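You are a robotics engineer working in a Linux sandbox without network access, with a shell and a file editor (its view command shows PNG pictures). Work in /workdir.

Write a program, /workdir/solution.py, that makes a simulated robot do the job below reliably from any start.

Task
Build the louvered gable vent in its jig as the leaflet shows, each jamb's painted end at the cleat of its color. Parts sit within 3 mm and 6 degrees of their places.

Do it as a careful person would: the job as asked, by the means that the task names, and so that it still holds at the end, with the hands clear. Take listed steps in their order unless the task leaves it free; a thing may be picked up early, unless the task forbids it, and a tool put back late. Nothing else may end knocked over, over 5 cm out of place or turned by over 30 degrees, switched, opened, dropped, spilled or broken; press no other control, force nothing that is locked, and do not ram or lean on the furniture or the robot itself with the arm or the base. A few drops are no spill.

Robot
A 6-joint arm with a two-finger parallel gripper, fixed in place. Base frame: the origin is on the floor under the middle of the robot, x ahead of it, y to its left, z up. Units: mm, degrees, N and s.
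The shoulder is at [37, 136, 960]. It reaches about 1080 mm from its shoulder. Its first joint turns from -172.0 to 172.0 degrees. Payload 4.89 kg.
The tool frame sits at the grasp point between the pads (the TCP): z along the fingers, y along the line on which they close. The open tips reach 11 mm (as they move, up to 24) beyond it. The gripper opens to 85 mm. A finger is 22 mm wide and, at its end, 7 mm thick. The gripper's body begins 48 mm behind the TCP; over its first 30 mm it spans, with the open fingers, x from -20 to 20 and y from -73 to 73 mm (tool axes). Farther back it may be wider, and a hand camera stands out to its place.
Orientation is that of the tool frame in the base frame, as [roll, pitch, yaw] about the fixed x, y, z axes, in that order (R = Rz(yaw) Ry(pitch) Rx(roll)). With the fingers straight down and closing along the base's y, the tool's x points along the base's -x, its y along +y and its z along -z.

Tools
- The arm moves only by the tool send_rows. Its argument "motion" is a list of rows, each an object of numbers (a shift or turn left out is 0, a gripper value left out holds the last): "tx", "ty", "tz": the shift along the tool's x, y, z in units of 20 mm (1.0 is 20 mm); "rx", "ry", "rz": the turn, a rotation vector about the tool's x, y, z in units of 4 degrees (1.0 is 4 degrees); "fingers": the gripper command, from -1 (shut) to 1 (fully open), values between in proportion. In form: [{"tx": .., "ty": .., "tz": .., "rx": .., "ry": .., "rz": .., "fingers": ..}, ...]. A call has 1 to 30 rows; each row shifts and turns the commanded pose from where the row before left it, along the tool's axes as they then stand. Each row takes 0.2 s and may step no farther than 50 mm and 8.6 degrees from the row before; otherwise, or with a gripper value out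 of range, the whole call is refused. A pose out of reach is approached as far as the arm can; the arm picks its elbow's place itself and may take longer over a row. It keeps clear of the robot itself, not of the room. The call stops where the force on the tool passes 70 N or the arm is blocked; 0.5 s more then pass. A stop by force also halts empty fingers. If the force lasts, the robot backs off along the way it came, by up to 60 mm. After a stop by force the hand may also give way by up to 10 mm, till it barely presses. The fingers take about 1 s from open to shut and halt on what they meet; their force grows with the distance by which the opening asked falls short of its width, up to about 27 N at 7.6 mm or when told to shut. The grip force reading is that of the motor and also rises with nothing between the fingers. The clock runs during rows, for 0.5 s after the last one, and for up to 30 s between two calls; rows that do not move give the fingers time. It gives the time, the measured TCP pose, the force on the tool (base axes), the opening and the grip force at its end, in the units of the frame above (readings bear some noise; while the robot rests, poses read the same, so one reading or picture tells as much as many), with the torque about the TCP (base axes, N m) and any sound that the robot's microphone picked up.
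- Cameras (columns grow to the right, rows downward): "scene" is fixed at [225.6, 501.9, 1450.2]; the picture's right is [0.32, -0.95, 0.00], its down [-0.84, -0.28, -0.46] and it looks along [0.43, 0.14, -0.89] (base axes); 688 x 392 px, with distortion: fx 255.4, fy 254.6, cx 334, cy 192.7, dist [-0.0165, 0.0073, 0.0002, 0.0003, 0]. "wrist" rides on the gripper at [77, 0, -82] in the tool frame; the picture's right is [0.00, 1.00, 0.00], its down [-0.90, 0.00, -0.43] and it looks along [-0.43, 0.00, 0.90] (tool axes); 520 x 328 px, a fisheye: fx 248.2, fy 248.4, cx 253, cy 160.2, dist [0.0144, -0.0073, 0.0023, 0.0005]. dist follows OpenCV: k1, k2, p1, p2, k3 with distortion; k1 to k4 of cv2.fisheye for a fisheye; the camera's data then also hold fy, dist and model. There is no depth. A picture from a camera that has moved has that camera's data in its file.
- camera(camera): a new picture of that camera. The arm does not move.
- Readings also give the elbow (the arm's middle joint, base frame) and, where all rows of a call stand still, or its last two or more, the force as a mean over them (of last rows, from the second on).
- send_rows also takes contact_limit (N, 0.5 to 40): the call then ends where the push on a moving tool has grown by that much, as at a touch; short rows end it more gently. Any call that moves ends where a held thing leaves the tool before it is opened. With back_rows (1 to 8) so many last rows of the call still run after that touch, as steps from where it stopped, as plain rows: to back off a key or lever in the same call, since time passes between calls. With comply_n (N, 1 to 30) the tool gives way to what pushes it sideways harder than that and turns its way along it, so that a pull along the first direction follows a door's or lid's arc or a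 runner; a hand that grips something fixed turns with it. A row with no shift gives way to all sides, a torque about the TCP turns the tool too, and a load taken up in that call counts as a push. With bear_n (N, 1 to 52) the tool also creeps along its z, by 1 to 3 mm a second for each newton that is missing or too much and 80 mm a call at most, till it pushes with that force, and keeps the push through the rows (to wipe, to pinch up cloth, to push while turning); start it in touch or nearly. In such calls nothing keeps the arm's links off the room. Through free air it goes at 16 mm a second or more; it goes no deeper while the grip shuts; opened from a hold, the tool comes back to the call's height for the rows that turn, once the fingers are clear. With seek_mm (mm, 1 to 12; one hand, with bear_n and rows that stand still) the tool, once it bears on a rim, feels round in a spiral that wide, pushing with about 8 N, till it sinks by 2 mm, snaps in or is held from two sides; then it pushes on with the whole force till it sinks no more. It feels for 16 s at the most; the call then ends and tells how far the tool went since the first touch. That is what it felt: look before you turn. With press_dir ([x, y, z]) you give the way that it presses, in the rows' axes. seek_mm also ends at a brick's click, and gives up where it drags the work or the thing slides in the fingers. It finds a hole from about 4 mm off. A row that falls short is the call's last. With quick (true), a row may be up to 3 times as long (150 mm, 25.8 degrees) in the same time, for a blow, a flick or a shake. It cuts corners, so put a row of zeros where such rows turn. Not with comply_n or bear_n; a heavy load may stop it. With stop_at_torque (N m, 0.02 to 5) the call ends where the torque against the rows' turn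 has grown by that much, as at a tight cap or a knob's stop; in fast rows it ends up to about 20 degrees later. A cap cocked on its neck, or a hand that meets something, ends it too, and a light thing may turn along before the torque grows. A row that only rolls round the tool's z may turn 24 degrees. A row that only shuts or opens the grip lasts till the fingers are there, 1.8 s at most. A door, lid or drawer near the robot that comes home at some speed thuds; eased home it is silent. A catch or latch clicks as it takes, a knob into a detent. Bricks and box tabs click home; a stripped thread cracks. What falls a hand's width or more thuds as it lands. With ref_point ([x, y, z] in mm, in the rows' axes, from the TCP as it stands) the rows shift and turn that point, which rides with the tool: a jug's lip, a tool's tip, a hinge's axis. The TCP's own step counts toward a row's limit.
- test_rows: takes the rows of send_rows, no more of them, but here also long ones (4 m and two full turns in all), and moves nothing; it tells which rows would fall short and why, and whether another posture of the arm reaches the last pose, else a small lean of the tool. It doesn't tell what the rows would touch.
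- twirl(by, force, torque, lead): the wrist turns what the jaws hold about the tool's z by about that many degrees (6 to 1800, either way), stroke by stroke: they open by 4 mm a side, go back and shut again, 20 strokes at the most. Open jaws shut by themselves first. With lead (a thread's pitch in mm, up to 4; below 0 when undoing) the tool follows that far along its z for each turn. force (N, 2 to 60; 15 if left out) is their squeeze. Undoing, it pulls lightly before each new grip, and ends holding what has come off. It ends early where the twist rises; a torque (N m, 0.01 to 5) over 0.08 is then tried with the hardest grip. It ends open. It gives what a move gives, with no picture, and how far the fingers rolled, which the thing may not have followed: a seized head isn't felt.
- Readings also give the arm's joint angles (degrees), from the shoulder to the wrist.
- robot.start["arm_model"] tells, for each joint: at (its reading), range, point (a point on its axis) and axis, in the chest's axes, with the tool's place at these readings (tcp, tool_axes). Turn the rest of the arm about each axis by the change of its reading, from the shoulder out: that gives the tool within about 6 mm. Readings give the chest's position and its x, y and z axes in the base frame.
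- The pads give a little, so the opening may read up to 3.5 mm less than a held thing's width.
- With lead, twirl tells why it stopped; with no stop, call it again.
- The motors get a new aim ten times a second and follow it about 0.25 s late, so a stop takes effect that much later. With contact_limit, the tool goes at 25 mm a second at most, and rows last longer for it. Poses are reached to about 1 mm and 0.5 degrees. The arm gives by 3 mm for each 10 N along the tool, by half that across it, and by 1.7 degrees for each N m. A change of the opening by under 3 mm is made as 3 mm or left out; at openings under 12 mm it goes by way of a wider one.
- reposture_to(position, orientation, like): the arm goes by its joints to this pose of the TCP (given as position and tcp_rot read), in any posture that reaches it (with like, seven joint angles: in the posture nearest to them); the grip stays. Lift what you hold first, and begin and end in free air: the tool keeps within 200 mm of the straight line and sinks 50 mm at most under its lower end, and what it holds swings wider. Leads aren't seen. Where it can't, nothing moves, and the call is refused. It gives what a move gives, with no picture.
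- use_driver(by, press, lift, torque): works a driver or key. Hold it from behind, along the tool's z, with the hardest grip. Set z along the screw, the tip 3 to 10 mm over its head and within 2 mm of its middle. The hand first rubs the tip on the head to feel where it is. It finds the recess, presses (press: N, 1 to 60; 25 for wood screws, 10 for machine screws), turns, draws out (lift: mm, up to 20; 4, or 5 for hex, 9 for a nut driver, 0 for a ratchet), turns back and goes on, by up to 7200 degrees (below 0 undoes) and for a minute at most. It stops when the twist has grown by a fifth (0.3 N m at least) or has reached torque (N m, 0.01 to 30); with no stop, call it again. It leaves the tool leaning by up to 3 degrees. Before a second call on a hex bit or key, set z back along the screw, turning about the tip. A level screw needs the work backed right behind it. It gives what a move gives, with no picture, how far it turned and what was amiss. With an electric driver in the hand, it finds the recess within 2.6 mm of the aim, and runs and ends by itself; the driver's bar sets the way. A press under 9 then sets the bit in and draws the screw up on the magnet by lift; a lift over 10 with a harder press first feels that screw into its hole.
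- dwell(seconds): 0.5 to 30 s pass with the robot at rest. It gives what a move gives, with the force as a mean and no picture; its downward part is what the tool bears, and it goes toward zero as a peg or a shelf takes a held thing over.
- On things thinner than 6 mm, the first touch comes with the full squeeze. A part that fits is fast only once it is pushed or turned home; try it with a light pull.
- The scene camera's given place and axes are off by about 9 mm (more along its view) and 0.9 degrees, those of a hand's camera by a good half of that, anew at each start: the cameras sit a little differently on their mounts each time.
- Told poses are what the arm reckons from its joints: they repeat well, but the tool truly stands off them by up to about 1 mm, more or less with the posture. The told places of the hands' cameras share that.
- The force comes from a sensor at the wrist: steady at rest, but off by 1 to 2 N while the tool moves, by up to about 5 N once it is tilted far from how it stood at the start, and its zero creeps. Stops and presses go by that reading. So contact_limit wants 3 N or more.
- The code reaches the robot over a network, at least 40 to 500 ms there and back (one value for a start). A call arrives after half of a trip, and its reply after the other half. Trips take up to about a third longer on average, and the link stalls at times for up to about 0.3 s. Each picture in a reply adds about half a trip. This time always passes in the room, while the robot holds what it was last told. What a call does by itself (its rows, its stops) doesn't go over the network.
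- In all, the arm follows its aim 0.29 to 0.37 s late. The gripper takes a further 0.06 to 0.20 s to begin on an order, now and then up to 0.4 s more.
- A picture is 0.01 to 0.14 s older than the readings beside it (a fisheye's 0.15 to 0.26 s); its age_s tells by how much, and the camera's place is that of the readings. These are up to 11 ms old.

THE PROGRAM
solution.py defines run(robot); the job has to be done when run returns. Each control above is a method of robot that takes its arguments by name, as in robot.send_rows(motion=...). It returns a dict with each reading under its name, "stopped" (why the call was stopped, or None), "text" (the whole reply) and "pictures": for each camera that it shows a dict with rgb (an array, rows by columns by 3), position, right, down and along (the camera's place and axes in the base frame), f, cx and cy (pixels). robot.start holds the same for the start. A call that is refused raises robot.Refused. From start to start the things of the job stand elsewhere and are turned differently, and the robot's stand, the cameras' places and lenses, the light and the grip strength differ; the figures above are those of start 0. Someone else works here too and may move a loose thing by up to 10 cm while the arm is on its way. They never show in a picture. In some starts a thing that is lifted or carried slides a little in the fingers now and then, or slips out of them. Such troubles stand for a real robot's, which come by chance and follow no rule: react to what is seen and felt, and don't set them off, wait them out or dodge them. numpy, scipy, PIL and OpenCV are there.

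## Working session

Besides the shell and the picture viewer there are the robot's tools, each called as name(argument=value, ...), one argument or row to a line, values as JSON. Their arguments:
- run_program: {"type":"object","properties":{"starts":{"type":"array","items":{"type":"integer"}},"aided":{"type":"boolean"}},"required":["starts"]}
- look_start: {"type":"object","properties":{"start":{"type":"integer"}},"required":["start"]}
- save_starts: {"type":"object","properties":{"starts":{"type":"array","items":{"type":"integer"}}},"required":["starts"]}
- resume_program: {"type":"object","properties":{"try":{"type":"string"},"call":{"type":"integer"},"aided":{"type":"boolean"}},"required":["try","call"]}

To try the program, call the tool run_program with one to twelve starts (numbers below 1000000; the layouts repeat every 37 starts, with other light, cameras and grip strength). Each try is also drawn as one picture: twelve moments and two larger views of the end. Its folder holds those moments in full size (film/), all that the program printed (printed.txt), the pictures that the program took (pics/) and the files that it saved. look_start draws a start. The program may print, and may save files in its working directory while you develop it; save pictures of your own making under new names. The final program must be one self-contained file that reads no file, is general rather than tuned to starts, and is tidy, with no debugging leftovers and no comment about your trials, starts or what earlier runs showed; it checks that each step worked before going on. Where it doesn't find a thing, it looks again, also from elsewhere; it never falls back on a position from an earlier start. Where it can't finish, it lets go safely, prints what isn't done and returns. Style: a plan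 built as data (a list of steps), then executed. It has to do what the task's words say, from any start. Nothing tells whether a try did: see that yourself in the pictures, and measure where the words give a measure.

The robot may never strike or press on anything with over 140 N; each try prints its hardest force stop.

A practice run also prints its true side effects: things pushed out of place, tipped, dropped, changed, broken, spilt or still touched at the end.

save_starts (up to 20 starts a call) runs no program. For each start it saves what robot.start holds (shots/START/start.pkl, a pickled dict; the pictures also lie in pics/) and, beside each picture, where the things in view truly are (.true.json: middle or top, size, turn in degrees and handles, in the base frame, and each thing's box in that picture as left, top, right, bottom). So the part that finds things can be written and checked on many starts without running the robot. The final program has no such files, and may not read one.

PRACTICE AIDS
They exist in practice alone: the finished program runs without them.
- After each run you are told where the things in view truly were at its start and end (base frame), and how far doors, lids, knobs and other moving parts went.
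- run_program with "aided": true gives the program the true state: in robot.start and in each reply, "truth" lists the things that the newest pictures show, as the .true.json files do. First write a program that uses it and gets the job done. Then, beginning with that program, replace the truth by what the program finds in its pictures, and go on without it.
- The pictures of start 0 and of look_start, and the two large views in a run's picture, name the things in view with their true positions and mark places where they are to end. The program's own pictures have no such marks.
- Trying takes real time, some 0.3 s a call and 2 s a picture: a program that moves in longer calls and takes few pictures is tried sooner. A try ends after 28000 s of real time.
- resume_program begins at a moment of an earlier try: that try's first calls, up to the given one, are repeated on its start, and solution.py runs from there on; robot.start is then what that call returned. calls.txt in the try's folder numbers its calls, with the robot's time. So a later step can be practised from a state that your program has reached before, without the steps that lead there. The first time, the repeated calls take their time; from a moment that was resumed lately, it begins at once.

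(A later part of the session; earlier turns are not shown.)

```bash
cd /workdir && wc -l src/* && cat src/a_base.py src/c_arm.py
```

```text
  276 src/a_base.py
  201 src/b_vision.py
  170 src/c_arm.py
  143 src/d_find.py
  209 src/d_find2.py
  703 src/e_job.py
 1702 total
"""Builds the louvered gable vent in its jig.

Every part has an edge model that is fitted to pictures of the wrist camera, on the bench, in the
hand and in the jig. Lengths are in mm, angles in degrees, poses are 4 x 4 matrices.
"""
import collections
import contextlib
import itertools

import cv2
import numpy as np
from scipy.spatial import ConvexHull
from scipy.spatial.transform import Rotation

X, Y, Z = np.eye(3)


class Trouble(Exception):
    """A step did not go as planned."""


class Doubt(Trouble):
    """A picture suggests that a part is not where it was last seen."""


# ---------------------------------------------------------------- poses

def pose(shift=(0, 0, 0), turn=(0, 0, 0)):
    """The pose with this origin and this rotation vector."""
    t = np.eye(4)
    t[:3, :3] = Rotation.from_rotvec(np.radians(np.asarray(turn, float))).as_matrix()
    t[:3, 3] = shift
    return t


def turned(axis, angle):
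    return pose(turn=axis * angle)


def inverse(t):
    return np.linalg.inv(t)


def carry(t, points):
    return np.asarray(points, float) @ t[:3, :3].T + t[:3, 3]


def raised(t, height):
    return pose(Z * height) @ t


def gap_between(a, b):
    """Shift and rotation vector from pose a to pose b, in a's axes."""
    d = inverse(a) @ b
    return d[:3, 3], np.degrees(Rotation.from_matrix(d[:3, :3]).as_rotvec())


def blend(a, b, share):
    shift, turn = gap_between(a, b)
    return a @ pose(shift * share, turn * share)


def heading(t):
    return np.degrees(np.arctan2(t[1, 0], t[0, 0]))


def norm(v):
    return np.linalg.norm(v, axis=-1)


def unit(v):
    return v / np.maximum(norm(v), 1e-9)[..., None]


def wrapped(angle, period=360.0):
    return (angle + period / 2) % period - period / 2


def sin(angle):
    return np.sin(np.radians(angle))


def cos(angle):
    return np.cos(np.radians(angle))


def tan(angle):
    return np.tan(np.radians(angle))


# ---------------------------------------------------------------- shapes

def block(xs, ys, zs):
    return np.array(list(itertools.product(xs, ys, zs)), float)


def chamfered(xs, ys, zs, chamfer):
    inset = np.array([chamfer, -chamfer])
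    return np.vstack([block(xs, ys, (zs[0], zs[1] - chamfer)),
                      block(np.sort(xs) + inset, np.sort(ys) + inset, zs[1:])])


def ring(centre, radius, sides=8):
    angles = np.arange(sides + 1) * 360 / sides
    points = np.asarray(centre) + radius * np.stack([cos(angles), sin(angles), 0 * angles], 1)
    return list(zip(points[:-1], points[1:]))


def faces_of(solid):
    """The planes (outward normal, offset) that bound a convex solid."""
    planes = ConvexHull(solid).equations
    return planes[np.unique(planes.round(3) + 0.0, axis=0, return_index=True)[1]]


class Shape:
    """Convex solids and the short pieces of line that show on them: creases and marks."""

    PIECE = 12.0

    def __init__(self, solids, marks=(), plain=()):
        self.corners = np.vstack(list(solids) + list(plain))
        self.radius = norm(self.corners).max()
        hulls = [faces_of(s) for s in list(solids) + list(plain)]
        most = max(len(h) for h in hulls)
        self.planes = np.array([h[np.arange(most) % len(h)] for h in hulls])
        pieces = [p for mark in marks for p in self.split(*mark)]
        for solid, hull in zip(solids, hulls):
            on = np.abs(solid @ hull[:, :3].T + hull[:, 3]) < 1e-4
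            for i, j in itertools.combinations(range(len(hull)), 2):
                ends = solid[on[:, i] & on[:, j]]
                if len(ends) >= 2:
                    pieces += [p for p in self.split(ends[0], ends[-1]) if self.is_crease(*p)]
        self.pieces = np.array(pieces).reshape(-1, 2, 3)

    def split(self, a, b):
        points = np.linspace(a, b, int(np.ceil(norm(np.subtract(b, a)) / self.PIECE)) + 1)
        return list(zip(points[:-1], points[1:]))

    def holds(self, points, margin=0.0):
        depth = np.einsum('nk,spk->nsp', points, self.planes[..., :3]) + self.planes[..., 3]
        return (depth < margin).all(2).any(1)

    def is_crease(self, a, b):
        u, v = np.linalg.svd((b - a)[None])[2][1:]
        angles = np.arange(24)[:, None] * 15 + 7
        inside = self.holds((a + b) / 2 + 0.2 * (cos(angles) * u + sin(angles) * v))
        return 0 < inside.sum() < 24 and (inside == np.roll(inside, 12)).any()

    def hides(self, eye, points):
        """Which points (in the shape's axes) it hides from the eye."""
        rays = points - eye
        height = self.planes[..., :3] @ eye + self.planes[..., 3] + 0.02
        rate = np.einsum('nk,spk->nsp', rays, self.planes[..., :3])
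        rate[np.abs(rate) < 1e-9] = 1e-9
        cut = -height / rate
        enter = np.where(rate < 0, cut, 0).max(2)
        leave = np.where(rate > 0, cut, 1).min(2)
        return ((leave - enter) * norm(rays)[:, None] > 0.3).any(1)


# Parts: x along the length, y across, z up, the origin in the middle.
JAMB_SIZE = np.array([220.0, 18.0, 56.0])
RAIL_SIZE = np.array([201.0, 14.7, 50.0])
SLAT_SIZE = np.array([201.0, 8.0, 52.0])
FRAME_SIZE = np.array([248.0, 234.0, 15.0])
SIZES = {'red jamb': JAMB_SIZE, 'blue jamb': JAMB_SIZE, 'rail': RAIL_SIZE, 'slat': SLAT_SIZE, 'frame': FRAME_SIZE}
FRAME_BAR = 32.2
JAMB_X = 101.0                 # a jamb's middle from the jig's
RAIL_Y, RAIL_GROOVE = 92.0, (15.2, 17.6)       # the groove's width at its floor and at its top
MOUTHS_Y, MOUTH = (-36.4, -0.4, 35.6, 71.6), 11.0
LOUVER = 35.0                  # the slats' lean from upright, away from the painted ends
GROOVE_FLOOR = 6.0
DOWEL_Y, DOWEL_OUT, DOWEL_HEIGHT = 60.0, 4.5, 10.0
JIG_BOARD, JIG_PANEL, STAND_BOARD = 12.0, 6.0, 6.0
LEAFLET = (420.0, 152.0, 264.0)    # width, and how far back and how high its top edge lies


def bar_shape(size):
    return Shape([block(*[(-s / 2, s / 2) for s in size])])


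def jamb_shape(side):
    """A jamb with its painted end at -x and its grooves towards side * y."""
    end, half, top = JAMB_SIZE / 2
    floor = GROOVE_FLOOR - top
    run = (top - floor) * tan(LOUVER)
    walls = [(y + s * MOUTH / 2 - run, y + s * MOUTH / 2) for y in MOUTHS_Y for s in (-1, 1)]
    walls += [tuple(y + s * width / 2 for width in RAIL_GROOVE) for y in (-RAIL_Y, RAIL_Y) for s in (-1, 1)]
    walls = sorted(walls + [(-end, -end), (end, end)])
    front = (0, side * half)
    teeth = [np.vstack([block((a[0], b[0]), front, [floor]), block((a[1], b[1]), front, [top])])
             for a, b in zip(walls[::2], walls[1::2])]
    body = [block((-end, end), (0, -side * half), (-top, top)), block((-end, end), front, (-top, floor))]
    paint, back = walls[1][1], -side * half
    marks = [((paint, 0, top), (paint, back, top)), ((paint, back, top), (paint, back, -top))]
    dowel = block((-2.6, 2.6), (-2.6, 2.6), (0, DOWEL_HEIGHT))
    dowels = [dowel + (s * DOWEL_Y, -side * DOWEL_OUT, top) for s in (-1, 1)]
    return Shape(body + teeth, marks, dowels)


def frame_shape():
    x, y, z = FRAME_SIZE / 2
    inner_x, inner_y = x - FRAME_BAR, y - FRAME_BAR
    bars = [block((s * inner_x, s * x), (-y, y), (-z, z)) for s in (-1, 1)]
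    bars += [block((-inner_x, inner_x), (s * inner_y, s * y), (-z, z)) for s in (-1, 1)]
    holes = block((-1, 1), (-1, 1), [1]) * (JAMB_X + DOWEL_OUT, DOWEL_Y, z)
    return Shape(bars, [piece for hole in holes for piece in ring(hole, 3.6)])


def jig_shape():
    """The jig: x from the red cleat to the blue one, y away from them, the origin on its board."""
    solids = [block((-129, 129), (-129, 129), (-JIG_BOARD, 0)),
              chamfered((-91.5, 91.5), (-110.5, 110.5), (0, JIG_PANEL), 1.8)]
    marks = []
    for sx, sy in itertools.product((-1, 1), repeat=2):
        solids += [chamfered((sx * 110.5, sx * 128.5), (sy * 70, sy * 128.5), (0, 16), 3),
                   chamfered((sx * 70, sx * 114), (sy * 110.5, sy * 128.5), (0, 16), 3)]
        marks += ring((sx * 119, sy * 95.6, 17), 3.2)
    return Shape(solids, marks)


def leaflet_shape():
    width, back, height = LEAFLET
    sides = (-width / 2, width / 2)
    return Shape([np.vstack([block(sides, (0, back + 20), [0]), block(sides, (back, back + 20), [height])])])


def finger_reach(opening):
    """How far the finger tips stand out beyond the TCP."""
    return 24 - 57 * (1 - np.sqrt(1 - ((opening / 2 - 5) / 59) ** 2))


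def hand_shape(opening):
    """The fingers and their links, somewhat larger than life, in the tool's axes."""
    half, tip = opening / 2, finger_reach(opening)
    solids = []
    for s in (-1, 1):
        solids += [np.vstack([block((-12, 12), (s * (half - 1), s * (half + 9)), [tip + 1.5]),
                              block((-12, 12), (s * (half - 1), s * (half + 16)), [tip - 14, tip - 45])]),
                   np.vstack([block((-21, 21), (s * (half - 1), s * (half + 28)), [tip - 39]),
                              block((-21, 21), (0, s * 78), [-85])])]
    return Shape([], plain=solids)


def hand_points(opening):
    """Points on the outside of the fingers, and on the gripper's body, the camera and the wrist."""
    half, tip, across = opening / 2, finger_reach(opening), np.linspace(-1, 1, 7)
    finger = np.vstack([block(11 * across, (half, half + 7), [tip]),
                        block(11 * across, [half + 13], (tip - 12, tip - 24, tip - 36)),
                        block(20 * across, (half + 5, half + 16, half + 27), [tip - 48]),
                        block(20 * across, (25, half + 30), (-50, -75)),
                        block(14 * across, [64 + half / 5], np.add((-58, -70), -half / 2))])
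    body = [block(20 * across, 18 * across, [-48]), block(38 * across, 36 * across, [-78]),
            block(78 + 23 * across, 24 * across, (-72, -105))]
    body += [np.array(ring(-Z * back, radius))[:, 0] for back, radius in ((130, 45), (180, 45), (230, 60), (290, 65))]
    return np.vstack([finger, finger * (1, -1, 1)]), np.vstack(body)


SHAPES = {'red jamb': jamb_shape(-1), 'blue jamb': jamb_shape(1), 'rail': bar_shape(RAIL_SIZE),
          'slat': bar_shape(SLAT_SIZE), 'frame': frame_shape(), 'jig': jig_shape(), 'leaflet': leaflet_shape()}


class Thing:
    """A thing of some kind at a pose."""

    def __init__(self, kind, at):
        self.kind, self.at, self.shape = kind, at, SHAPES[kind]


def is_clear(points, things, margin):
    for thing in things:
        near = carry(inverse(thing.at), points)
        near = near[norm(near) < thing.shape.radius + 2 * margin]
        if len(near) and thing.shape.holds(near, margin).any():
            return False
    return True


# ---------------------------------------------------------------- the arm

DOWN = turned(X, 180)          # fingers down, the camera on the +x side
FULL_OPENING = 85.0
PITCH_LIMIT, FOLD_LIMITS, ROLL_LIMIT = 269.0, (22.0, 140.0), 172.0     # of the wrist's three joints
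COLUMN_ROOM = 242.0            # how near the wrist may come to the robot's column
CAMERA_IN_TOOL = np.array([78.0, 0.0, -82.0])


def tool_pose(reading):
    t = pose(reading['position'])
    t[:3, :3] = Rotation.from_euler('xyz', reading['tcp_rot'], degrees=True).as_matrix()
    return t


class Arm:
    """Moves the tool along straight ways and knows how far it reaches."""

    def __init__(self, robot):
        self.robot, self.reading = robot, robot.start
        self.command = self.at
        self.sag = np.zeros(3)     # by how much the tool falls short of its command hereabouts
        self.mount = np.eye(4)
        model = robot.start['arm_model']
        point, axis = np.array(model['point']) + robot.start['chest position'], np.array(model['axis'])
        tcp = np.add(model['tcp'], robot.start['chest position'])
        flat = point - np.outer(point @ axis[1], axis[1])
        self.hub = np.array([*point[0, :2], point[1, 2]])
        self.upper_arm, self.forearm = norm(flat[3] - flat[1]), norm(flat[4] - flat[3])
        self.aside = (point[5] - point[0]) @ axis[1]
        self.crank = abs((point[6] - point[5]) @ axis[5])
        self.hand_length = (tcp - point[5]) @ axis[6]

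    @property
    def at(self):
        return tool_pose(self.reading)

    @property
    def aim(self):
        return pose(-self.sag) @ self.command

    @property
    def opening(self):
        return self.reading['finger_gap']

    @property
    def force(self):
        return np.array(self.reading['force'])

    def posture(self, tool):
        """Reach to spare (mm), the last joint's angle and whether the arm is cramped at this pose of the tool."""
        x, z = tool[:3, 0], tool[:3, 2]
        wrist = tool[:3, 3] - self.hand_length * z - self.hub
        swing = np.arctan2(wrist[1], wrist[0]) - np.arcsin(min(1, self.aside / norm(wrist[:2])))
        across = np.array([-np.sin(swing), np.cos(swing), 0])
        crank = unit(np.cross(z, across))
        end, outward = wrist - self.aside * across - self.crank * crank, np.cross(across, Z)
        bend = (end @ end + self.forearm ** 2 - self.upper_arm ** 2) / (2 * norm(end) * self.forearm)
        pitch = np.arctan2(end @ outward, end[2]) + np.arccos(np.clip(bend, -1, 1)) + np.arctan2(crank[2], crank @ outward)
        roll = np.arctan2(np.cross(x, crank) @ z, -x @ crank)
        folded = not cos(FOLD_LIMITS[0]) > z @ across > cos(FOLD_LIMITS[1])
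        cramped = folded or np.degrees(pitch) > PITCH_LIMIT or end @ outward < COLUMN_ROOM
        return self.upper_arm + self.forearm - norm(end), np.degrees(roll), cramped

    def reaches(self, tool, spare=6.0):
        left, roll, cramped = self.posture(tool)
        return left >= spare and abs(roll) <= ROLL_LIMIT and not cramped

    def inward(self, tool, distance):
        return pose(distance * unit((self.hub - tool[:3, 3]) * (1, 1, 0))) @ tool

    def drawn_in(self, tool, spare=10.0):
        """The pose, shifted towards the robot till it is within reach."""
        while self.posture(tool)[0] < spare:
            tool = self.inward(tool, 4)
        return tool

    def unwound(self, tool):
        """The pose, rolled about the tool's axis if the last joint is near its limit."""
        roll = self.posture(tool)[1]
        return tool @ turned(Z, np.clip(roll, 8 - ROLL_LIMIT, ROLL_LIMIT - 8) - roll)

    def leaned(self, tool, pivot):
        """The pose, leaned about the pivot towards the robot by as few degrees as bring it within reach."""
        axis = unit(np.cross(pivot - self.hub, Z))
        leans = (pose(pivot, axis * angle) @ pose(-pivot) @ tool for angle in np.arange(0, 10, 0.25))
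        return next((t for t in leans if self.posture(t)[0] > 4), tool)

    def way(self, start, end, step):
        """Poses from start to end. The tool swings about the upright, the way that its last joint allows."""
        swing = 2 * np.degrees(np.arctan2(*Rotation.from_matrix(end[:3, :3] @ start[:3, :3].T).as_quat()[2:]))
        swing = swing + 360 * np.round((self.posture(start)[1] - self.posture(end)[1] - swing) / 360)
        shift = end[:3, 3] - start[:3, 3]
        tilt = gap_between(start, turned(Z, -swing) @ end)[1]
        count = int(max(np.ceil(norm(shift) / step), np.ceil(np.hypot(swing, norm(tilt)) / min(7.0, step / 2)), 1))
        poses = []
        for share in np.arange(1, count + 1) / count:
            t = turned(Z, swing * share) @ start @ pose(turn=tilt * share)
            t[:3, 3] = start[:3, 3] + shift * share
            poses.append(t)
        return poses

    def send(self, poses, openings=None, rest=0, **limits):
        """Runs through the poses, a row each. With a contact_limit it returns whether it touched something."""
        commands = [pose(self.sag) @ p for p in list(poses) + [poses[-1]] * rest]
        for first in range(0, len(commands), 30):
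            line = [self.command] + commands[first:first + 30]
            rows = []
            for i, (before, after) in enumerate(zip(line, line[1:]), first):
                shift, turn = gap_between(before, after)
                rows.append(dict(zip(('tx', 'ty', 'tz', 'rx', 'ry', 'rz'), map(float, [*shift / 20, *turn / 4]))))
                if openings is not None:
                    opening = openings[min(i, len(openings) - 1)]
                    rows[-1]['fingers'] = float(np.clip(2 * opening / FULL_OPENING - 1, -1, 1))
            try:
                self.reading = self.robot.send_rows(motion=rows, **limits)
            except self.robot.Refused as refusal:
                raise Trouble(f'a move was refused ({refusal})') from refusal
            self.command, why = line[-1], self.reading['stopped']
            astray = not limits and (norm(np.array(gap_between(self.command, self.at))) > (15, 5)).any()
            if not why and (astray or 'out of reach' in self.reading['text']):
                why = 'fell short of its aim'
                note(self.reading['text'].split('elbow')[1][:200])  # DEV
            if why and "on the row's line" in why:
                passed = [blend(a, b, share) for a, b in zip(line, line[1:]) for share in np.linspace(0, 1, 21)]
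                tcp = self.at[:3, 3]
                self.command = min(passed, key=lambda t: norm(t[:3, 3] - tcp))
            elif why:
                self.command = self.at
            if why:
                if 'contact_limit' not in limits or 'as much as was asked' not in why:
                    raise Trouble(f'the arm {why}')
                return True
        return False

    def move(self, *targets, step=35.0, opening=None, rest=1, **limits):
        poses, start = [], self.aim
        for target in targets:
            poses += self.way(start, target, step)
            start = target
        return self.send(poses, None if opening is None else [opening], rest, **limits)

    def rise(self, height, step):
        self.move(self.leaned(raised(self.aim, height), self.aim[:3, 3] + Z * (height - 24)), step=step, rest=0)

    def press(self, target, force, step=2.5):
        """Goes for the target till something firm stops the tool. Returns how far short of it the tool stays."""
        way = unit((target - self.aim)[:3, 3])
        for _ in range(15):
            before = self.at
            if not self.move(target, step=step, contact_limit=force) or (self.at - before)[:3, 3] @ way < 0.7:
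                break
            note('    touch', (target - self.at)[:3, 3] @ way, self.reading['force'])  # DEV
        return (target - self.at)[:3, 3] @ way

    def learn_sag(self, share=0.8):
        """Call it at rest in free air: later moves make up for what the tool misses its aim by."""
        self.sag = self.sag + share * (self.aim - self.at)[:3, 3]
        self.command = self.command @ pose(turn=0.5 * share * gap_between(self.aim, self.at)[1])

    def grip(self, opening):
        self.send([self.aim], [opening], rest=1)

    def look(self, camera='wrist'):
        data = self.robot.camera(camera=camera)['pictures'][camera]
        if camera == 'wrist':
            return Picture(data, self.mount, self.at, self.opening)
        return Picture(data, np.eye(4))
```

```bash
cd /workdir && sed -n 1,420p src/e_job.py
```

```text
# ---------------------------------------------------------------- grasps

GRIP_DEPTH, SIDE_GRIP_DEPTH = 24.0, 17.0


class Grasp:
    """A way to take a part. `tool` is the tool's pose in the part once it is held.

    A part at the edge of the arm's reach is met `askew` (a rotation vector in its own axes, about
    the line between the pads); the closing pads then turn it straight.
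    """

    def __init__(self, tool, width, askew=(0, 0, 0), cost=0.0, play=14.0, up=Z):
        self.tool, self.width, self.askew, self.cost, self.up = tool, width, np.asarray(askew, float), cost, up
        self.opening = width + play + 0.5 * norm(self.askew)

    def meeting(self, part, back=0.0):
        """The tool's pose for taking the part, or so far short of it."""
        pivot = pose(carry(self.tool, Z * 12))
        return part @ pivot @ pose(turn=self.askew) @ pose(self.up * back) @ inverse(pivot) @ self.tool

    def is_from_above(self, part):
        return part[2, :3] @ self.up > 0.5

    def standoff(self, part):
        """The tool's pose for a look at the part from close by."""
        return self.meeting(part, 110 if self.width == FRAME_BAR else 60 if self.is_from_above(part) else 35)

    def lifting(self, part, height):
        """The tool's pose with the part lifted by that much."""
        return self.meeting(part, height) if self.is_from_above(part) else raised(self.meeting(part), height)


def bar_grasps(size, depth):
    """Grasps from above, the best first: upright, near the middle and with the bar's end in the camera's view."""
    grasps = []
    for tilt, in_view in ((0, 77), (10, 77), (20, 79), (30, 85), (40, 97), (45, 107), (-15, 55)):
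        for overhang, side in itertools.product(in_view + np.arange(-45, 31, 15), (0, 180)):
            along = size[0] / 2 - overhang
            tips = turned(Z, side) @ pose((along, 0, size[2] / 2 - depth)) @ DOWN @ turned(Y, tilt)
            tool = tips @ pose(-Z * finger_reach(size[1]))
            for lean, twist in itertools.product(np.arange(-32, 33, 4), (-9, -5, 0, 5, 9)):
                cost = 0.5 * abs(tilt) + 0.4 * abs(along) + 3 * (abs(lean) + abs(twist)) + 30 * (overhang > in_view)
                if along < 76:
                    grasps.append(Grasp(tool, size[1], (lean, 0, twist), cost))
    return sorted(grasps, key=lambda g: g.cost)


def flat_grasps(size):
    """Grasps across the breadth of a bar that lies on its side."""
    grasps = []
    for face, side, along, depth, play, lean in itertools.product(
            (1, -1), (0, 180), (0, 20, -20, 40, -40, 78, -78), {size[1] - 1.5, 13, 6.5, 4.5}, (12, 5), range(-16, 17, 8)):
        tips = turned(X, -90 * face) @ pose((along, 0, size[1] / 2 - depth), Z * side) @ DOWN
        cost = 0.3 * abs(along) + 250 / depth + 100 / play + 2 * abs(lean)
        if depth - size[2] / 2 * abs(sin(lean)) > 4:
            grasps.append(Grasp(tips @ pose(-Z * finger_reach(size[2])), size[2], (lean, 0, 0), cost, play, face * Y))
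    return sorted(grasps, key=lambda g: g.cost)


def frame_grasps():
    """Grasps across one of the frame's bars, the tips just clear of the bench."""
    grasps = []
    for bar, side, along in itertools.product(range(4), (90, -90), (0, 25, -25)):
        middle = (FRAME_SIZE[bar % 2] - FRAME_BAR) / 2
        height = finger_reach(FRAME_BAR) + 1.5 - FRAME_SIZE[2] / 2
        tool = turned(Z, 90 * bar) @ pose((middle, along, height), Z * side) @ DOWN
        grasps.append(Grasp(tool, FRAME_BAR, cost=5 * (bar % 2) + abs(along)))
    return sorted(grasps, key=lambda g: g.cost)


# ---------------------------------------------------------------- the job

# How far off a known pose may be, along and about the thing's own axes.
AT_PICK, LYING = [5, 5, 0.1, 0.3, 0.05, 3], [5, 0.3, 5, 0.3, 3, 0.1]
IN_HAND = [5, 0.3, 0.1, 0.1, 0.05, 0.15]
FRAME_IN_HAND = [4, 4, 0.2, 0.1, 0.1, 0.5]
SLIDING = [5, 0.5, 6, 0.1, 4, 0.3]
IN_JIG = [0.8, 0.8, 0.05, 0.05, 0.02, 0.2]
DRIFT = [1, 1, 0.6, 0.08, 0.08, 0.15]

# Where the wrist camera looks from, in the jig's axes: x, y, the way it faces and the tool's tilt.
NEAR_VIEWS = [(420, -40, 180, 10), (320, -170, 90, 0), (250, -120, 0, 10), (0, -140, 90, 0), (130, -60, 180, 10),
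              (-230, 0, 180, 10), (-330, -110, 90, 0), (-130, -80, 0, 10), (-420, 0, 0, 10)]
FAR_VIEWS = [(-110, 110, 0, 10), (130, 130, 0, 10), (370, 150, 180, 10)]
VIEW_SHIFTS = [(0, 0, 290), (50, -50, 330), (-50, 30, 260), (0, -90, 370)]

TEETH_Y = (-18.4, 17.6)        # where a bar can rest across the jambs, clear of mouths and dowels
ATTEMPTS = 12
SHOVE, STAND_PULL = 45.0, 100.0      # how far a bar, or the stand, is moved if a bar cannot be gripped

# Where a fallen bar is laid so that it juts out over the jig's near side: on the cleats or on the jambs.
LEDGES = {'red jamb': (20, -122, 16), 'blue jamb': (20, -122, 16), 'rail': (0, -103, 56), 'slat': (0, -103, 56)}

# A slat slides on from where the hand sets it. Pats on these spots tell that a part is home.
SLIDE = pose(-Z * SLAT_SIZE / 2) @ turned(X, -LOUVER) @ pose(-Z * 33)
PATS = {'red jamb': [Z * JAMB_SIZE / 2], 'blue jamb': [Z * JAMB_SIZE / 2], 'rail': [Z * RAIL_SIZE / 2],
        'slat': [(0, -3, SLAT_SIZE[2] / 2 - 1)],
        'frame': [(side * (FRAME_SIZE[0] - FRAME_BAR) / 2, 0, FRAME_SIZE[2] / 2) for side in (-1, 1)]}


class Job:
    def __init__(self, robot, kinds):
        self.arm = Arm(robot)
        self.kinds = kinds
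        self.jig, self.leaflet, self.loose, self.placed = None, None, [], []
        self.held = None
        self.hold = None           # the held part's pose in the tool
        self.source = None         # where it was taken from, and the grasp
        self.lost = []             # bars as they were last seen
        self.blocked = []          # where the fingers met something that the pictures did not tell of
        self.stand_shift = np.zeros(3)
        self.first_pictures, self.surveys = [], 0

    @property
    def known(self):
        return [self.jig] + self.placed + self.loose

    @property
    def things(self):
        return self.known + [t for t in (self.leaflet, self.held) if t]

    @property
    def bench(self):
        return self.jig.at[2, 3] - JIG_BOARD

    # ------------------------------------------------------------ getting about

    def travel(self, target, opening=None):
        """Goes up, across and down to the target, bending the way towards the robot where it has to."""
        arm = self.arm
        outline = np.vstack(hand_points(FULL_OPENING))
        if self.held:
            outline = np.vstack([outline, carry(self.hold, self.held.shape.pieces[:, 0])])
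        level = self.jig.at[2, 3] + 115
        ends = [raised(t, max(0, level - carry(t, outline)[:, 2].min())) for t in (arm.aim, target)]
        poses = [ends[0]] + arm.way(*ends, 30)
        bends = np.array([norm((self.backed_off(t, outline, 4) - t)[:3, 3]) for t in poses])
        steps = np.arange(len(poses))
        bends = (bends - 12 * np.abs(steps - steps[:, None])).max(1)
        poses = [arm.inward(t, bend) for t, bend in zip(poses, bends)]
        poses = arm.way(arm.aim, poses[0], 30) + poses[1:] + arm.way(poses[-1], target, 20)
        arm.send(poses, None if opening is None else [opening], rest=2)

    def backed_off(self, tool, outline, spare):
        """The pose, shifted towards the robot till it is within reach and clear of the leaflet."""
        leaflets = [self.leaflet] if self.leaflet else []
        for _ in range(100):
            if self.arm.posture(tool)[0] > spare and is_clear(carry(tool, outline), leaflets, 12):
                break
            tool = self.arm.inward(tool, 4)
        return tool

    def look_from(self, views, shift):
        pictures = []
        for x, y, facing, tilt in views:
            camera = self.jig.at @ pose(np.add((x, y, 0), shift), Z * (facing + 180)) @ DOWN @ turned(Y, tilt)
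            tool = self.backed_off(camera @ pose(-CAMERA_IN_TOOL), np.vstack(hand_points(FULL_OPENING)), 20)
            self.travel(tool, FULL_OPENING)
            pictures.append(self.arm.look())
        return pictures

    # ------------------------------------------------------------ finding

    def jig_sightings(self):
        """Rough poses of the jig: from the scene camera, then from a sweep of the wrist camera."""
        arm = self.arm
        bearing = np.degrees(np.arctan2(*(arm.at[:3, 3] - arm.hub)[1::-1]))
        yield find_jig(arm.look('scene'))
        for swing in (0, 25, 50, 75, -25, -50):
            arm.move(arm.drawn_in(raised(arm.aim, max(0, BENCH + 330 - arm.aim[2, 3]))),
                     pose((*arm.hub[:2], BENCH + 330), Z * (bearing + swing)) @ pose(X * 560, Z * 180) @ DOWN, rest=2)
            yield find_jig(arm.look())
            yield find_jig(arm.look('scene'))

    def get_bearings(self):
        """Finds the jig, the leaflet behind it and the parts, and learns how the wrist camera sits."""
        sightings = (at for at in self.jig_sightings() if at is not None)
        for rough, shift in zip(sightings, VIEW_SHIFTS):
            self.jig = Thing('jig', rough)
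            pictures = self.look_from(NEAR_VIEWS, shift)
            frame = find_frame(pictures, BENCH, mount_slack=MOUNT_SLACK)
            score, self.jig.at = Chart(pictures, rough, (190, 190)).search(
                self.jig.shape, pose(Z * (BENCH + JIG_BOARD)), range(-8, 9), count=1, levels=4)[0]
            if frame and score > 0.8:
                break
        else:
            raise Trouble('the jig or the face frame was not found')
        self.leaflet = Thing('leaflet', find_leaflet(pictures, self.jig.at)[1])
        pictures += self.look_from(FAR_VIEWS, shift)
        self.first_pictures = pictures
        bars = [kind for kind in self.kinds if kind != 'frame']
        self.loose = [frame] + find_bars(pictures, self.jig.at, bars, [self.jig, frame])
        groups = [([t], [2, 2, 0.05, 0.05, 0.02, 1]) for t in self.loose]
        fit(pictures, [([self.jig] + self.loose, [2, 2, 1, 0.05, 0.05, 0.5])] + groups, (), 4, MOUNT_SLACK, JITTER)
        note('bearings', score, len(self.loose), gap_between(np.eye(4), self.arm.mount), self.jig.at[:3, 3])  # DEV
        if len(self.loose) < len(self.kinds):
            self.survey()

    def survey(self, *hints):
        """Finds the loose parts anew, each time from other places. Hints tell where a bar may have fallen."""
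        snap(self, 'before%s' % call()[1:])  # DEV
        self.surveys += 1
        pictures = self.look_from(NEAR_VIEWS + FAR_VIEWS, VIEW_SHIFTS[self.surveys % len(VIEW_SHIFTS)])
        before = [t for t in self.lost + self.loose if t.kind != 'frame']
        frames = (find_frame(pictures, self.bench + height, [8, 8, 12, 6, 6, 3]) for height in (70, 10, 30, 50))
        frame = find_frame(pictures, self.bench) or next(filter(None, frames), None)
        self.loose = [frame] if frame else []
        self.loose += find_bars(pictures, self.jig.at, self.missing(), self.known, before, SURE)
        self.lost = [t for t in before if t.kind in self.missing() and not any(lies_at(bar, t.at) for bar in self.loose)]
        if self.missing():
            fallen = [find_fallen(pictures, self.first_pictures, self.bench, t, self.known) for t in self.lost[-3:]]
            hints = [*before, *filter(None, fallen), *hints]
            self.loose += find_bars(pictures, self.jig.at, self.missing(), self.known, hints)
        self.lost = [t for t in self.lost if t.kind in self.missing()]
        note('survey', self.missing(), [(t.kind, attitude(t), true_gap(t)) for t in self.loose if t.at[2, 2] < 0.9999 or t.at[2, 3] > 778], call())  # DEV

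    def missing(self):
        """The kinds of the bars whose places are not known."""
        left = collections.Counter(self.kinds) - collections.Counter(t.kind for t in self.placed + self.loose)
        return [kind for kind in left.elements() if kind != 'frame']

    # ------------------------------------------------------------ taking

    def has_room(self, tool, opening, taken):
        """Whether the hand touches nothing at this pose; the fingers may be round the thing taken."""
        fingers, body = (carry(tool, points) for points in hand_points(opening))
        hand = np.vstack([fingers, body])
        return (hand[:, 2].min() > self.bench + 1 and is_clear(hand, [self.leaflet], 8)
                and is_clear(body, [taken], 4) and is_clear(hand, [t for t in self.things if t is not taken], 1.2))

    def can_take(self, thing, grasp):
        tool = grasp.meeting(thing.at)
        return (self.arm.reaches(tool) and self.arm.reaches(grasp.meeting(thing.at, 35), 3)
                and all(norm(tool[:3, 3] - spot) > 12 for spot in self.blocked) and self.has_room(tool, grasp.opening, thing))

    def can_set(self, thing, grasp, seat):
        return self.arm.reaches(seat @ grasp.tool, -3) and self.has_room(seat @ grasp.tool, grasp.width + 12, thing)

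    def choose(self, thing, seat):
        """The best grasp that serves both where the part is and at its seat, and the way round that it goes in."""
        flips = [np.eye(4)] if 'jamb' in thing.kind else [np.eye(4), turned(Z, 180)]
        depth = GRIP_DEPTH if thing.at[2, 2] > 0.5 else SIDE_GRIP_DEPTH
        for grasp in frame_grasps() if thing.kind == 'frame' else bar_grasps(SIZES[thing.kind], depth):
            serving = [f for f in flips if self.can_set(thing, grasp, seat @ f)] if self.can_take(thing, grasp) else []
            if serving:
                roll = self.arm.posture(grasp.meeting(thing.at))[1]
                return grasp, min(serving, key=lambda f: abs(self.arm.posture(seat @ f @ grasp.tool)[1] - roll))
        return None

    def next_part(self, kind):
        """The nearest loose part of a kind; one that has fallen comes first."""
        parts = [t for t in self.loose if t.kind == kind]
        if not parts:
            raise Trouble(f'no {kind} was found')
        return min(parts, key=lambda t: (kind in FEET and stands(t, self.bench), norm(t.at[:3, 3] - self.arm.hub)))

    def close_on(self, thing, grasp, wary):
        """Looks at a part from close by and grips it. If wary, it gives up on the word of a picture alone."""
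        arm, kind = self.arm, thing.kind
        self.travel(arm.drawn_in(grasp.standoff(thing.at), 4), FULL_OPENING if grasp.is_from_above(thing.at) else grasp.opening)
        share = fit([arm.look()], [([thing], AT_PICK if thing.at[2, 2] > 0.7 else LYING)], self.things)[thing][0]
        note('pick', kind, grasp.cost, grasp.askew, share, call())  # DEV
        if share < (FRAME_SEEN if kind == 'frame' else SEEN) * (1 if wary else 0.7):
            raise Doubt(f'the {kind} is no longer where it was')
        arm.learn_sag()
        arm.move(grasp.meeting(thing.at, 35), opening=grasp.opening, rest=3)
        arm.learn_sag()
        self.blocked.append(grasp.meeting(thing.at)[:3, 3])
        if arm.press(grasp.meeting(thing.at), 6, step=5) > 2.5:
            note('   met', gap_between(grasp.meeting(thing.at), arm.at), arm.force, arm.reading['ft_torque'])  # DEV
            raise Trouble(f'the fingers met something on their way to the {kind}')
        arm.grip(0)
        if not -2 < arm.opening - grasp.width < 4 + 0.2 * abs(grasp.askew[0]):
            raise Trouble(f'the fingers did not close on the {kind}')
        self.blocked.pop()

    def lift(self, thing, grasp, hold):
        self.loose.remove(thing)
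        self.held, self.hold, self.source = thing, hold, (thing.at, grasp)
        self.arm.move(grasp.lifting(thing.at, 60 if 0.5 < thing.at[2, 2] < 0.95 else 30), step=6)
        self.mind_grip()

    def pick(self, thing, seat, wary):
        """Takes a loose part so that it can be set in its seat."""
        arm, kind = self.arm, thing.kind
        choice = self.choose(thing, seat) if thing.at[2, 2] > 0.5 else None
        if kind == 'rail' and is_in_stand(thing, self.bench) and not (choice and abs(choice[0].askew[0]) < 10):
            self.slide_stand(STAND_PULL * thing.at[:3, 1] * np.sign(thing.at[:3, 1] @ (arm.hub - thing.at[:3, 3])), wary)
            choice = self.choose(thing, seat)
        if not choice and kind in LEDGES:
            self.lay_out(thing, wary)
            choice = self.choose(thing, seat)
        if not choice:
            raise Trouble(f'the {kind} cannot be reached')
        grasp, flip = choice
        self.close_on(thing, grasp, wary)
        hold = self.hold_after(grasp.meeting(thing.at), inverse(flip @ grasp.tool))
        picture = arm.look()
        share, height = self.in_hand(picture, kind, hold)
        sits_right = cross_bars_show if kind == 'frame' else end_shows
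        if wary and grasp.is_from_above(thing.at) and not (share > SEEN and sits_right(picture, Thing(kind, arm.at @ hold))):
            raise Doubt(f'the {kind} was not gripped at the right place')
        self.lift(thing, grasp, hold)
        sunk = height - self.in_hand(arm.look(), kind, hold)[1]
        note('   lifted', share, sunk, arm.opening)  # DEV
        if wary and sunk > 14:
            self.set_back()
            raise Doubt(f'the {kind} slid too far in the fingers')

    def slide_stand(self, shift, wary):
        """Slides the stand, by the nearest bar in it, till it is so far from its own place."""
        arm, way = self.arm, pose(shift - self.stand_shift)
        bars = [t for t in self.loose if is_in_stand(t, self.bench)]
        if not bars or norm(way[:3, 3]) < 10:
            return
        bar = min(bars, key=lambda t: norm(t.at[:3, 3] - arm.hub))
        for grasp in bar_grasps(SIZES[bar.kind], GRIP_DEPTH):
            if self.can_take(bar, grasp) and arm.reaches(way @ grasp.meeting(bar.at)):
                break
        else:
            raise Trouble('the stand cannot be reached')
        self.close_on(bar, grasp, wary)
        before = arm.at
        arm.move(way @ arm.aim, step=5, contact_limit=15)
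        moved = (arm.at - before)[:3, 3] * (1, 1, 0)
        self.stand_shift = self.stand_shift + moved
        note('   stand', moved, arm.force, call())  # DEV
        for t in bars:
            t.at = pose(moved) @ t.at
        arm.grip(grasp.opening)

    def lay_out(self, bar, wary):
        """Lays a fallen bar on its ledge, the top towards the robot, so that its faces can be gripped from the side."""
        arm = self.arm
        ledge = self.jig.at @ pose(LEDGES[bar.kind] + Z * SIZES[bar.kind][1] / 2)
        for grasp, swing in itertools.product(flat_grasps(SIZES[bar.kind]), (0, 180)):
            laid = ledge @ turned(Z, swing) @ turned(X, 90 * grasp.up[1])
            top_in_front = laid[:3, 2] @ ledge[:3, 1] < 0
            if (grasp.is_from_above(bar.at) and (top_in_front or 'jamb' not in bar.kind)
                    and self.can_take(bar, grasp) and self.can_set(bar, grasp, laid)):
                break
        else:
            self.shove(bar)
            raise Trouble(f'the {bar.kind} could not be gripped where it lay')
        self.close_on(bar, grasp, wary)
        self.lift(bar, grasp, self.hold_after(grasp.meeting(bar.at), inverse(grasp.tool)))
        self.travel(self.tool_for(raised(laid, 30)))
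        arm.learn_sag()
        early = (  # DEV
        arm.press(self.tool_for(raised(laid, -1)), 4)
        )  # DEV
        self.mind_grip()
        arm.grip(grasp.width + 12)
        self.give_up(laid if top_in_front else laid @ turned(X, 180))
        arm.move(raised(arm.aim, 70), step=12, opening=grasp.width + 12)
        f = (  # DEV
        fit([arm.look()], [([bar], LYING)], self.things)
        )  # DEV
        note('   laid', early, f[bar], gap_between(laid, bar.at)[0], true_gap(bar), call())  # DEV

    def shoves(self, bar):
        """Free ways (start and end of the shut hand) to push a bar from behind or to drag it by its top."""
        outward = (bar.at[:3, 3] - self.arm.hub) * (1, 1, 0)
        faces = np.vstack([np.diag(SIZES[bar.kind] / side) for side in (2, -2)]) @ bar.at[:3, :3].T
        for face in sorted((f for f in faces if abs(unit(f)[2]) < 0.7), key=lambda f: -unit(f) @ outward):
            way = -unit(face * (1, 1, 0))
            moved = Thing(bar.kind, pose(way * SHOVE) @ bar.at)
            if (any(overlap(moved, t, 0.1) for t in self.things if t is not bar)
                    or carry(inverse(self.jig.at), moved.at[:3, 3])[1] < CLEATS_Y):
                continue
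            tips = pose(bar.at[:3, 3] + face, Z * np.degrees(np.arctan2(outward[1], outward[0]))) @ DOWN
            for behind, tilt in itertools.product((30, -20), range(0, 61, 10)):
                tool = self.arm.unwound(tips @ turned(Y, tilt) @ pose(-Z * finger_reach(0)))
                start = pose(Z * 8 * sin(tilt) - way * behind) @ tool
                end = pose(way * (SHOVE + max(behind - 10, 0))) @ start
                if all(self.arm.reaches(t) and self.has_room(t, 0, bar) for t in (raised(start, 30), start, end)):
                    yield start, end

    def shove(self, bar):
        """Pushes a bar that is hemmed in or too far away by a little."""
        start, end = next(self.shoves(bar), (None, None))
        if start is None:
            raise Trouble(f'the {bar.kind} cannot be reached')
        self.travel(raised(start, 30), 0)
        self.arm.learn_sag()
        short = self.arm.press(start, 4, step=5)
        rest = (  # DEV
        self.arm.press(raised(end, short - 1 if short > 2 else 0), 6, step=5)
        )  # DEV
        note('   shove', short, rest, self.arm.force, call())  # DEV

    def hold_after(self, tool, hold):
        """A part's hold, given that the tool stands where it does and not quite at the pose meant."""
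        shift, turn = gap_between(tool, self.arm.at)
        return inverse(pose(shift * (1, 0, 1), turn * Y)) @ hold

    def in_hand(self, picture, kind, hold):
        """How well a gripped part shows, and how much higher than its hold says."""
        part = Thing(kind, picture.tool @ hold)
        for reach in (8, 4):
            share = fit([picture], [([part], [2, 2, 6, 2, 2, 0.3] if kind == 'frame' else SLIDING)], (), reach)[part][0]
        between_pads = carry(inverse(hold), Z * 15)
        return share, (carry(part.at, between_pads) - carry(picture.tool, Z * 15))[2]

    def is_holding(self):
        return self.held is not None and abs(self.arm.opening - self.source[1].width) < 2

    def mind_grip(self):
        if not self.is_holding():
            raise Trouble(f'the {self.held.kind} has left the fingers')

    def tool_for(self, part):
        return self.arm.leaned(part @ inverse(self.hold), carry(part, -Z * SIZES[self.held.kind] / 2))

    def set_back(self):
        """Returns the held part to where it was taken from."""
        arm = self.arm
```

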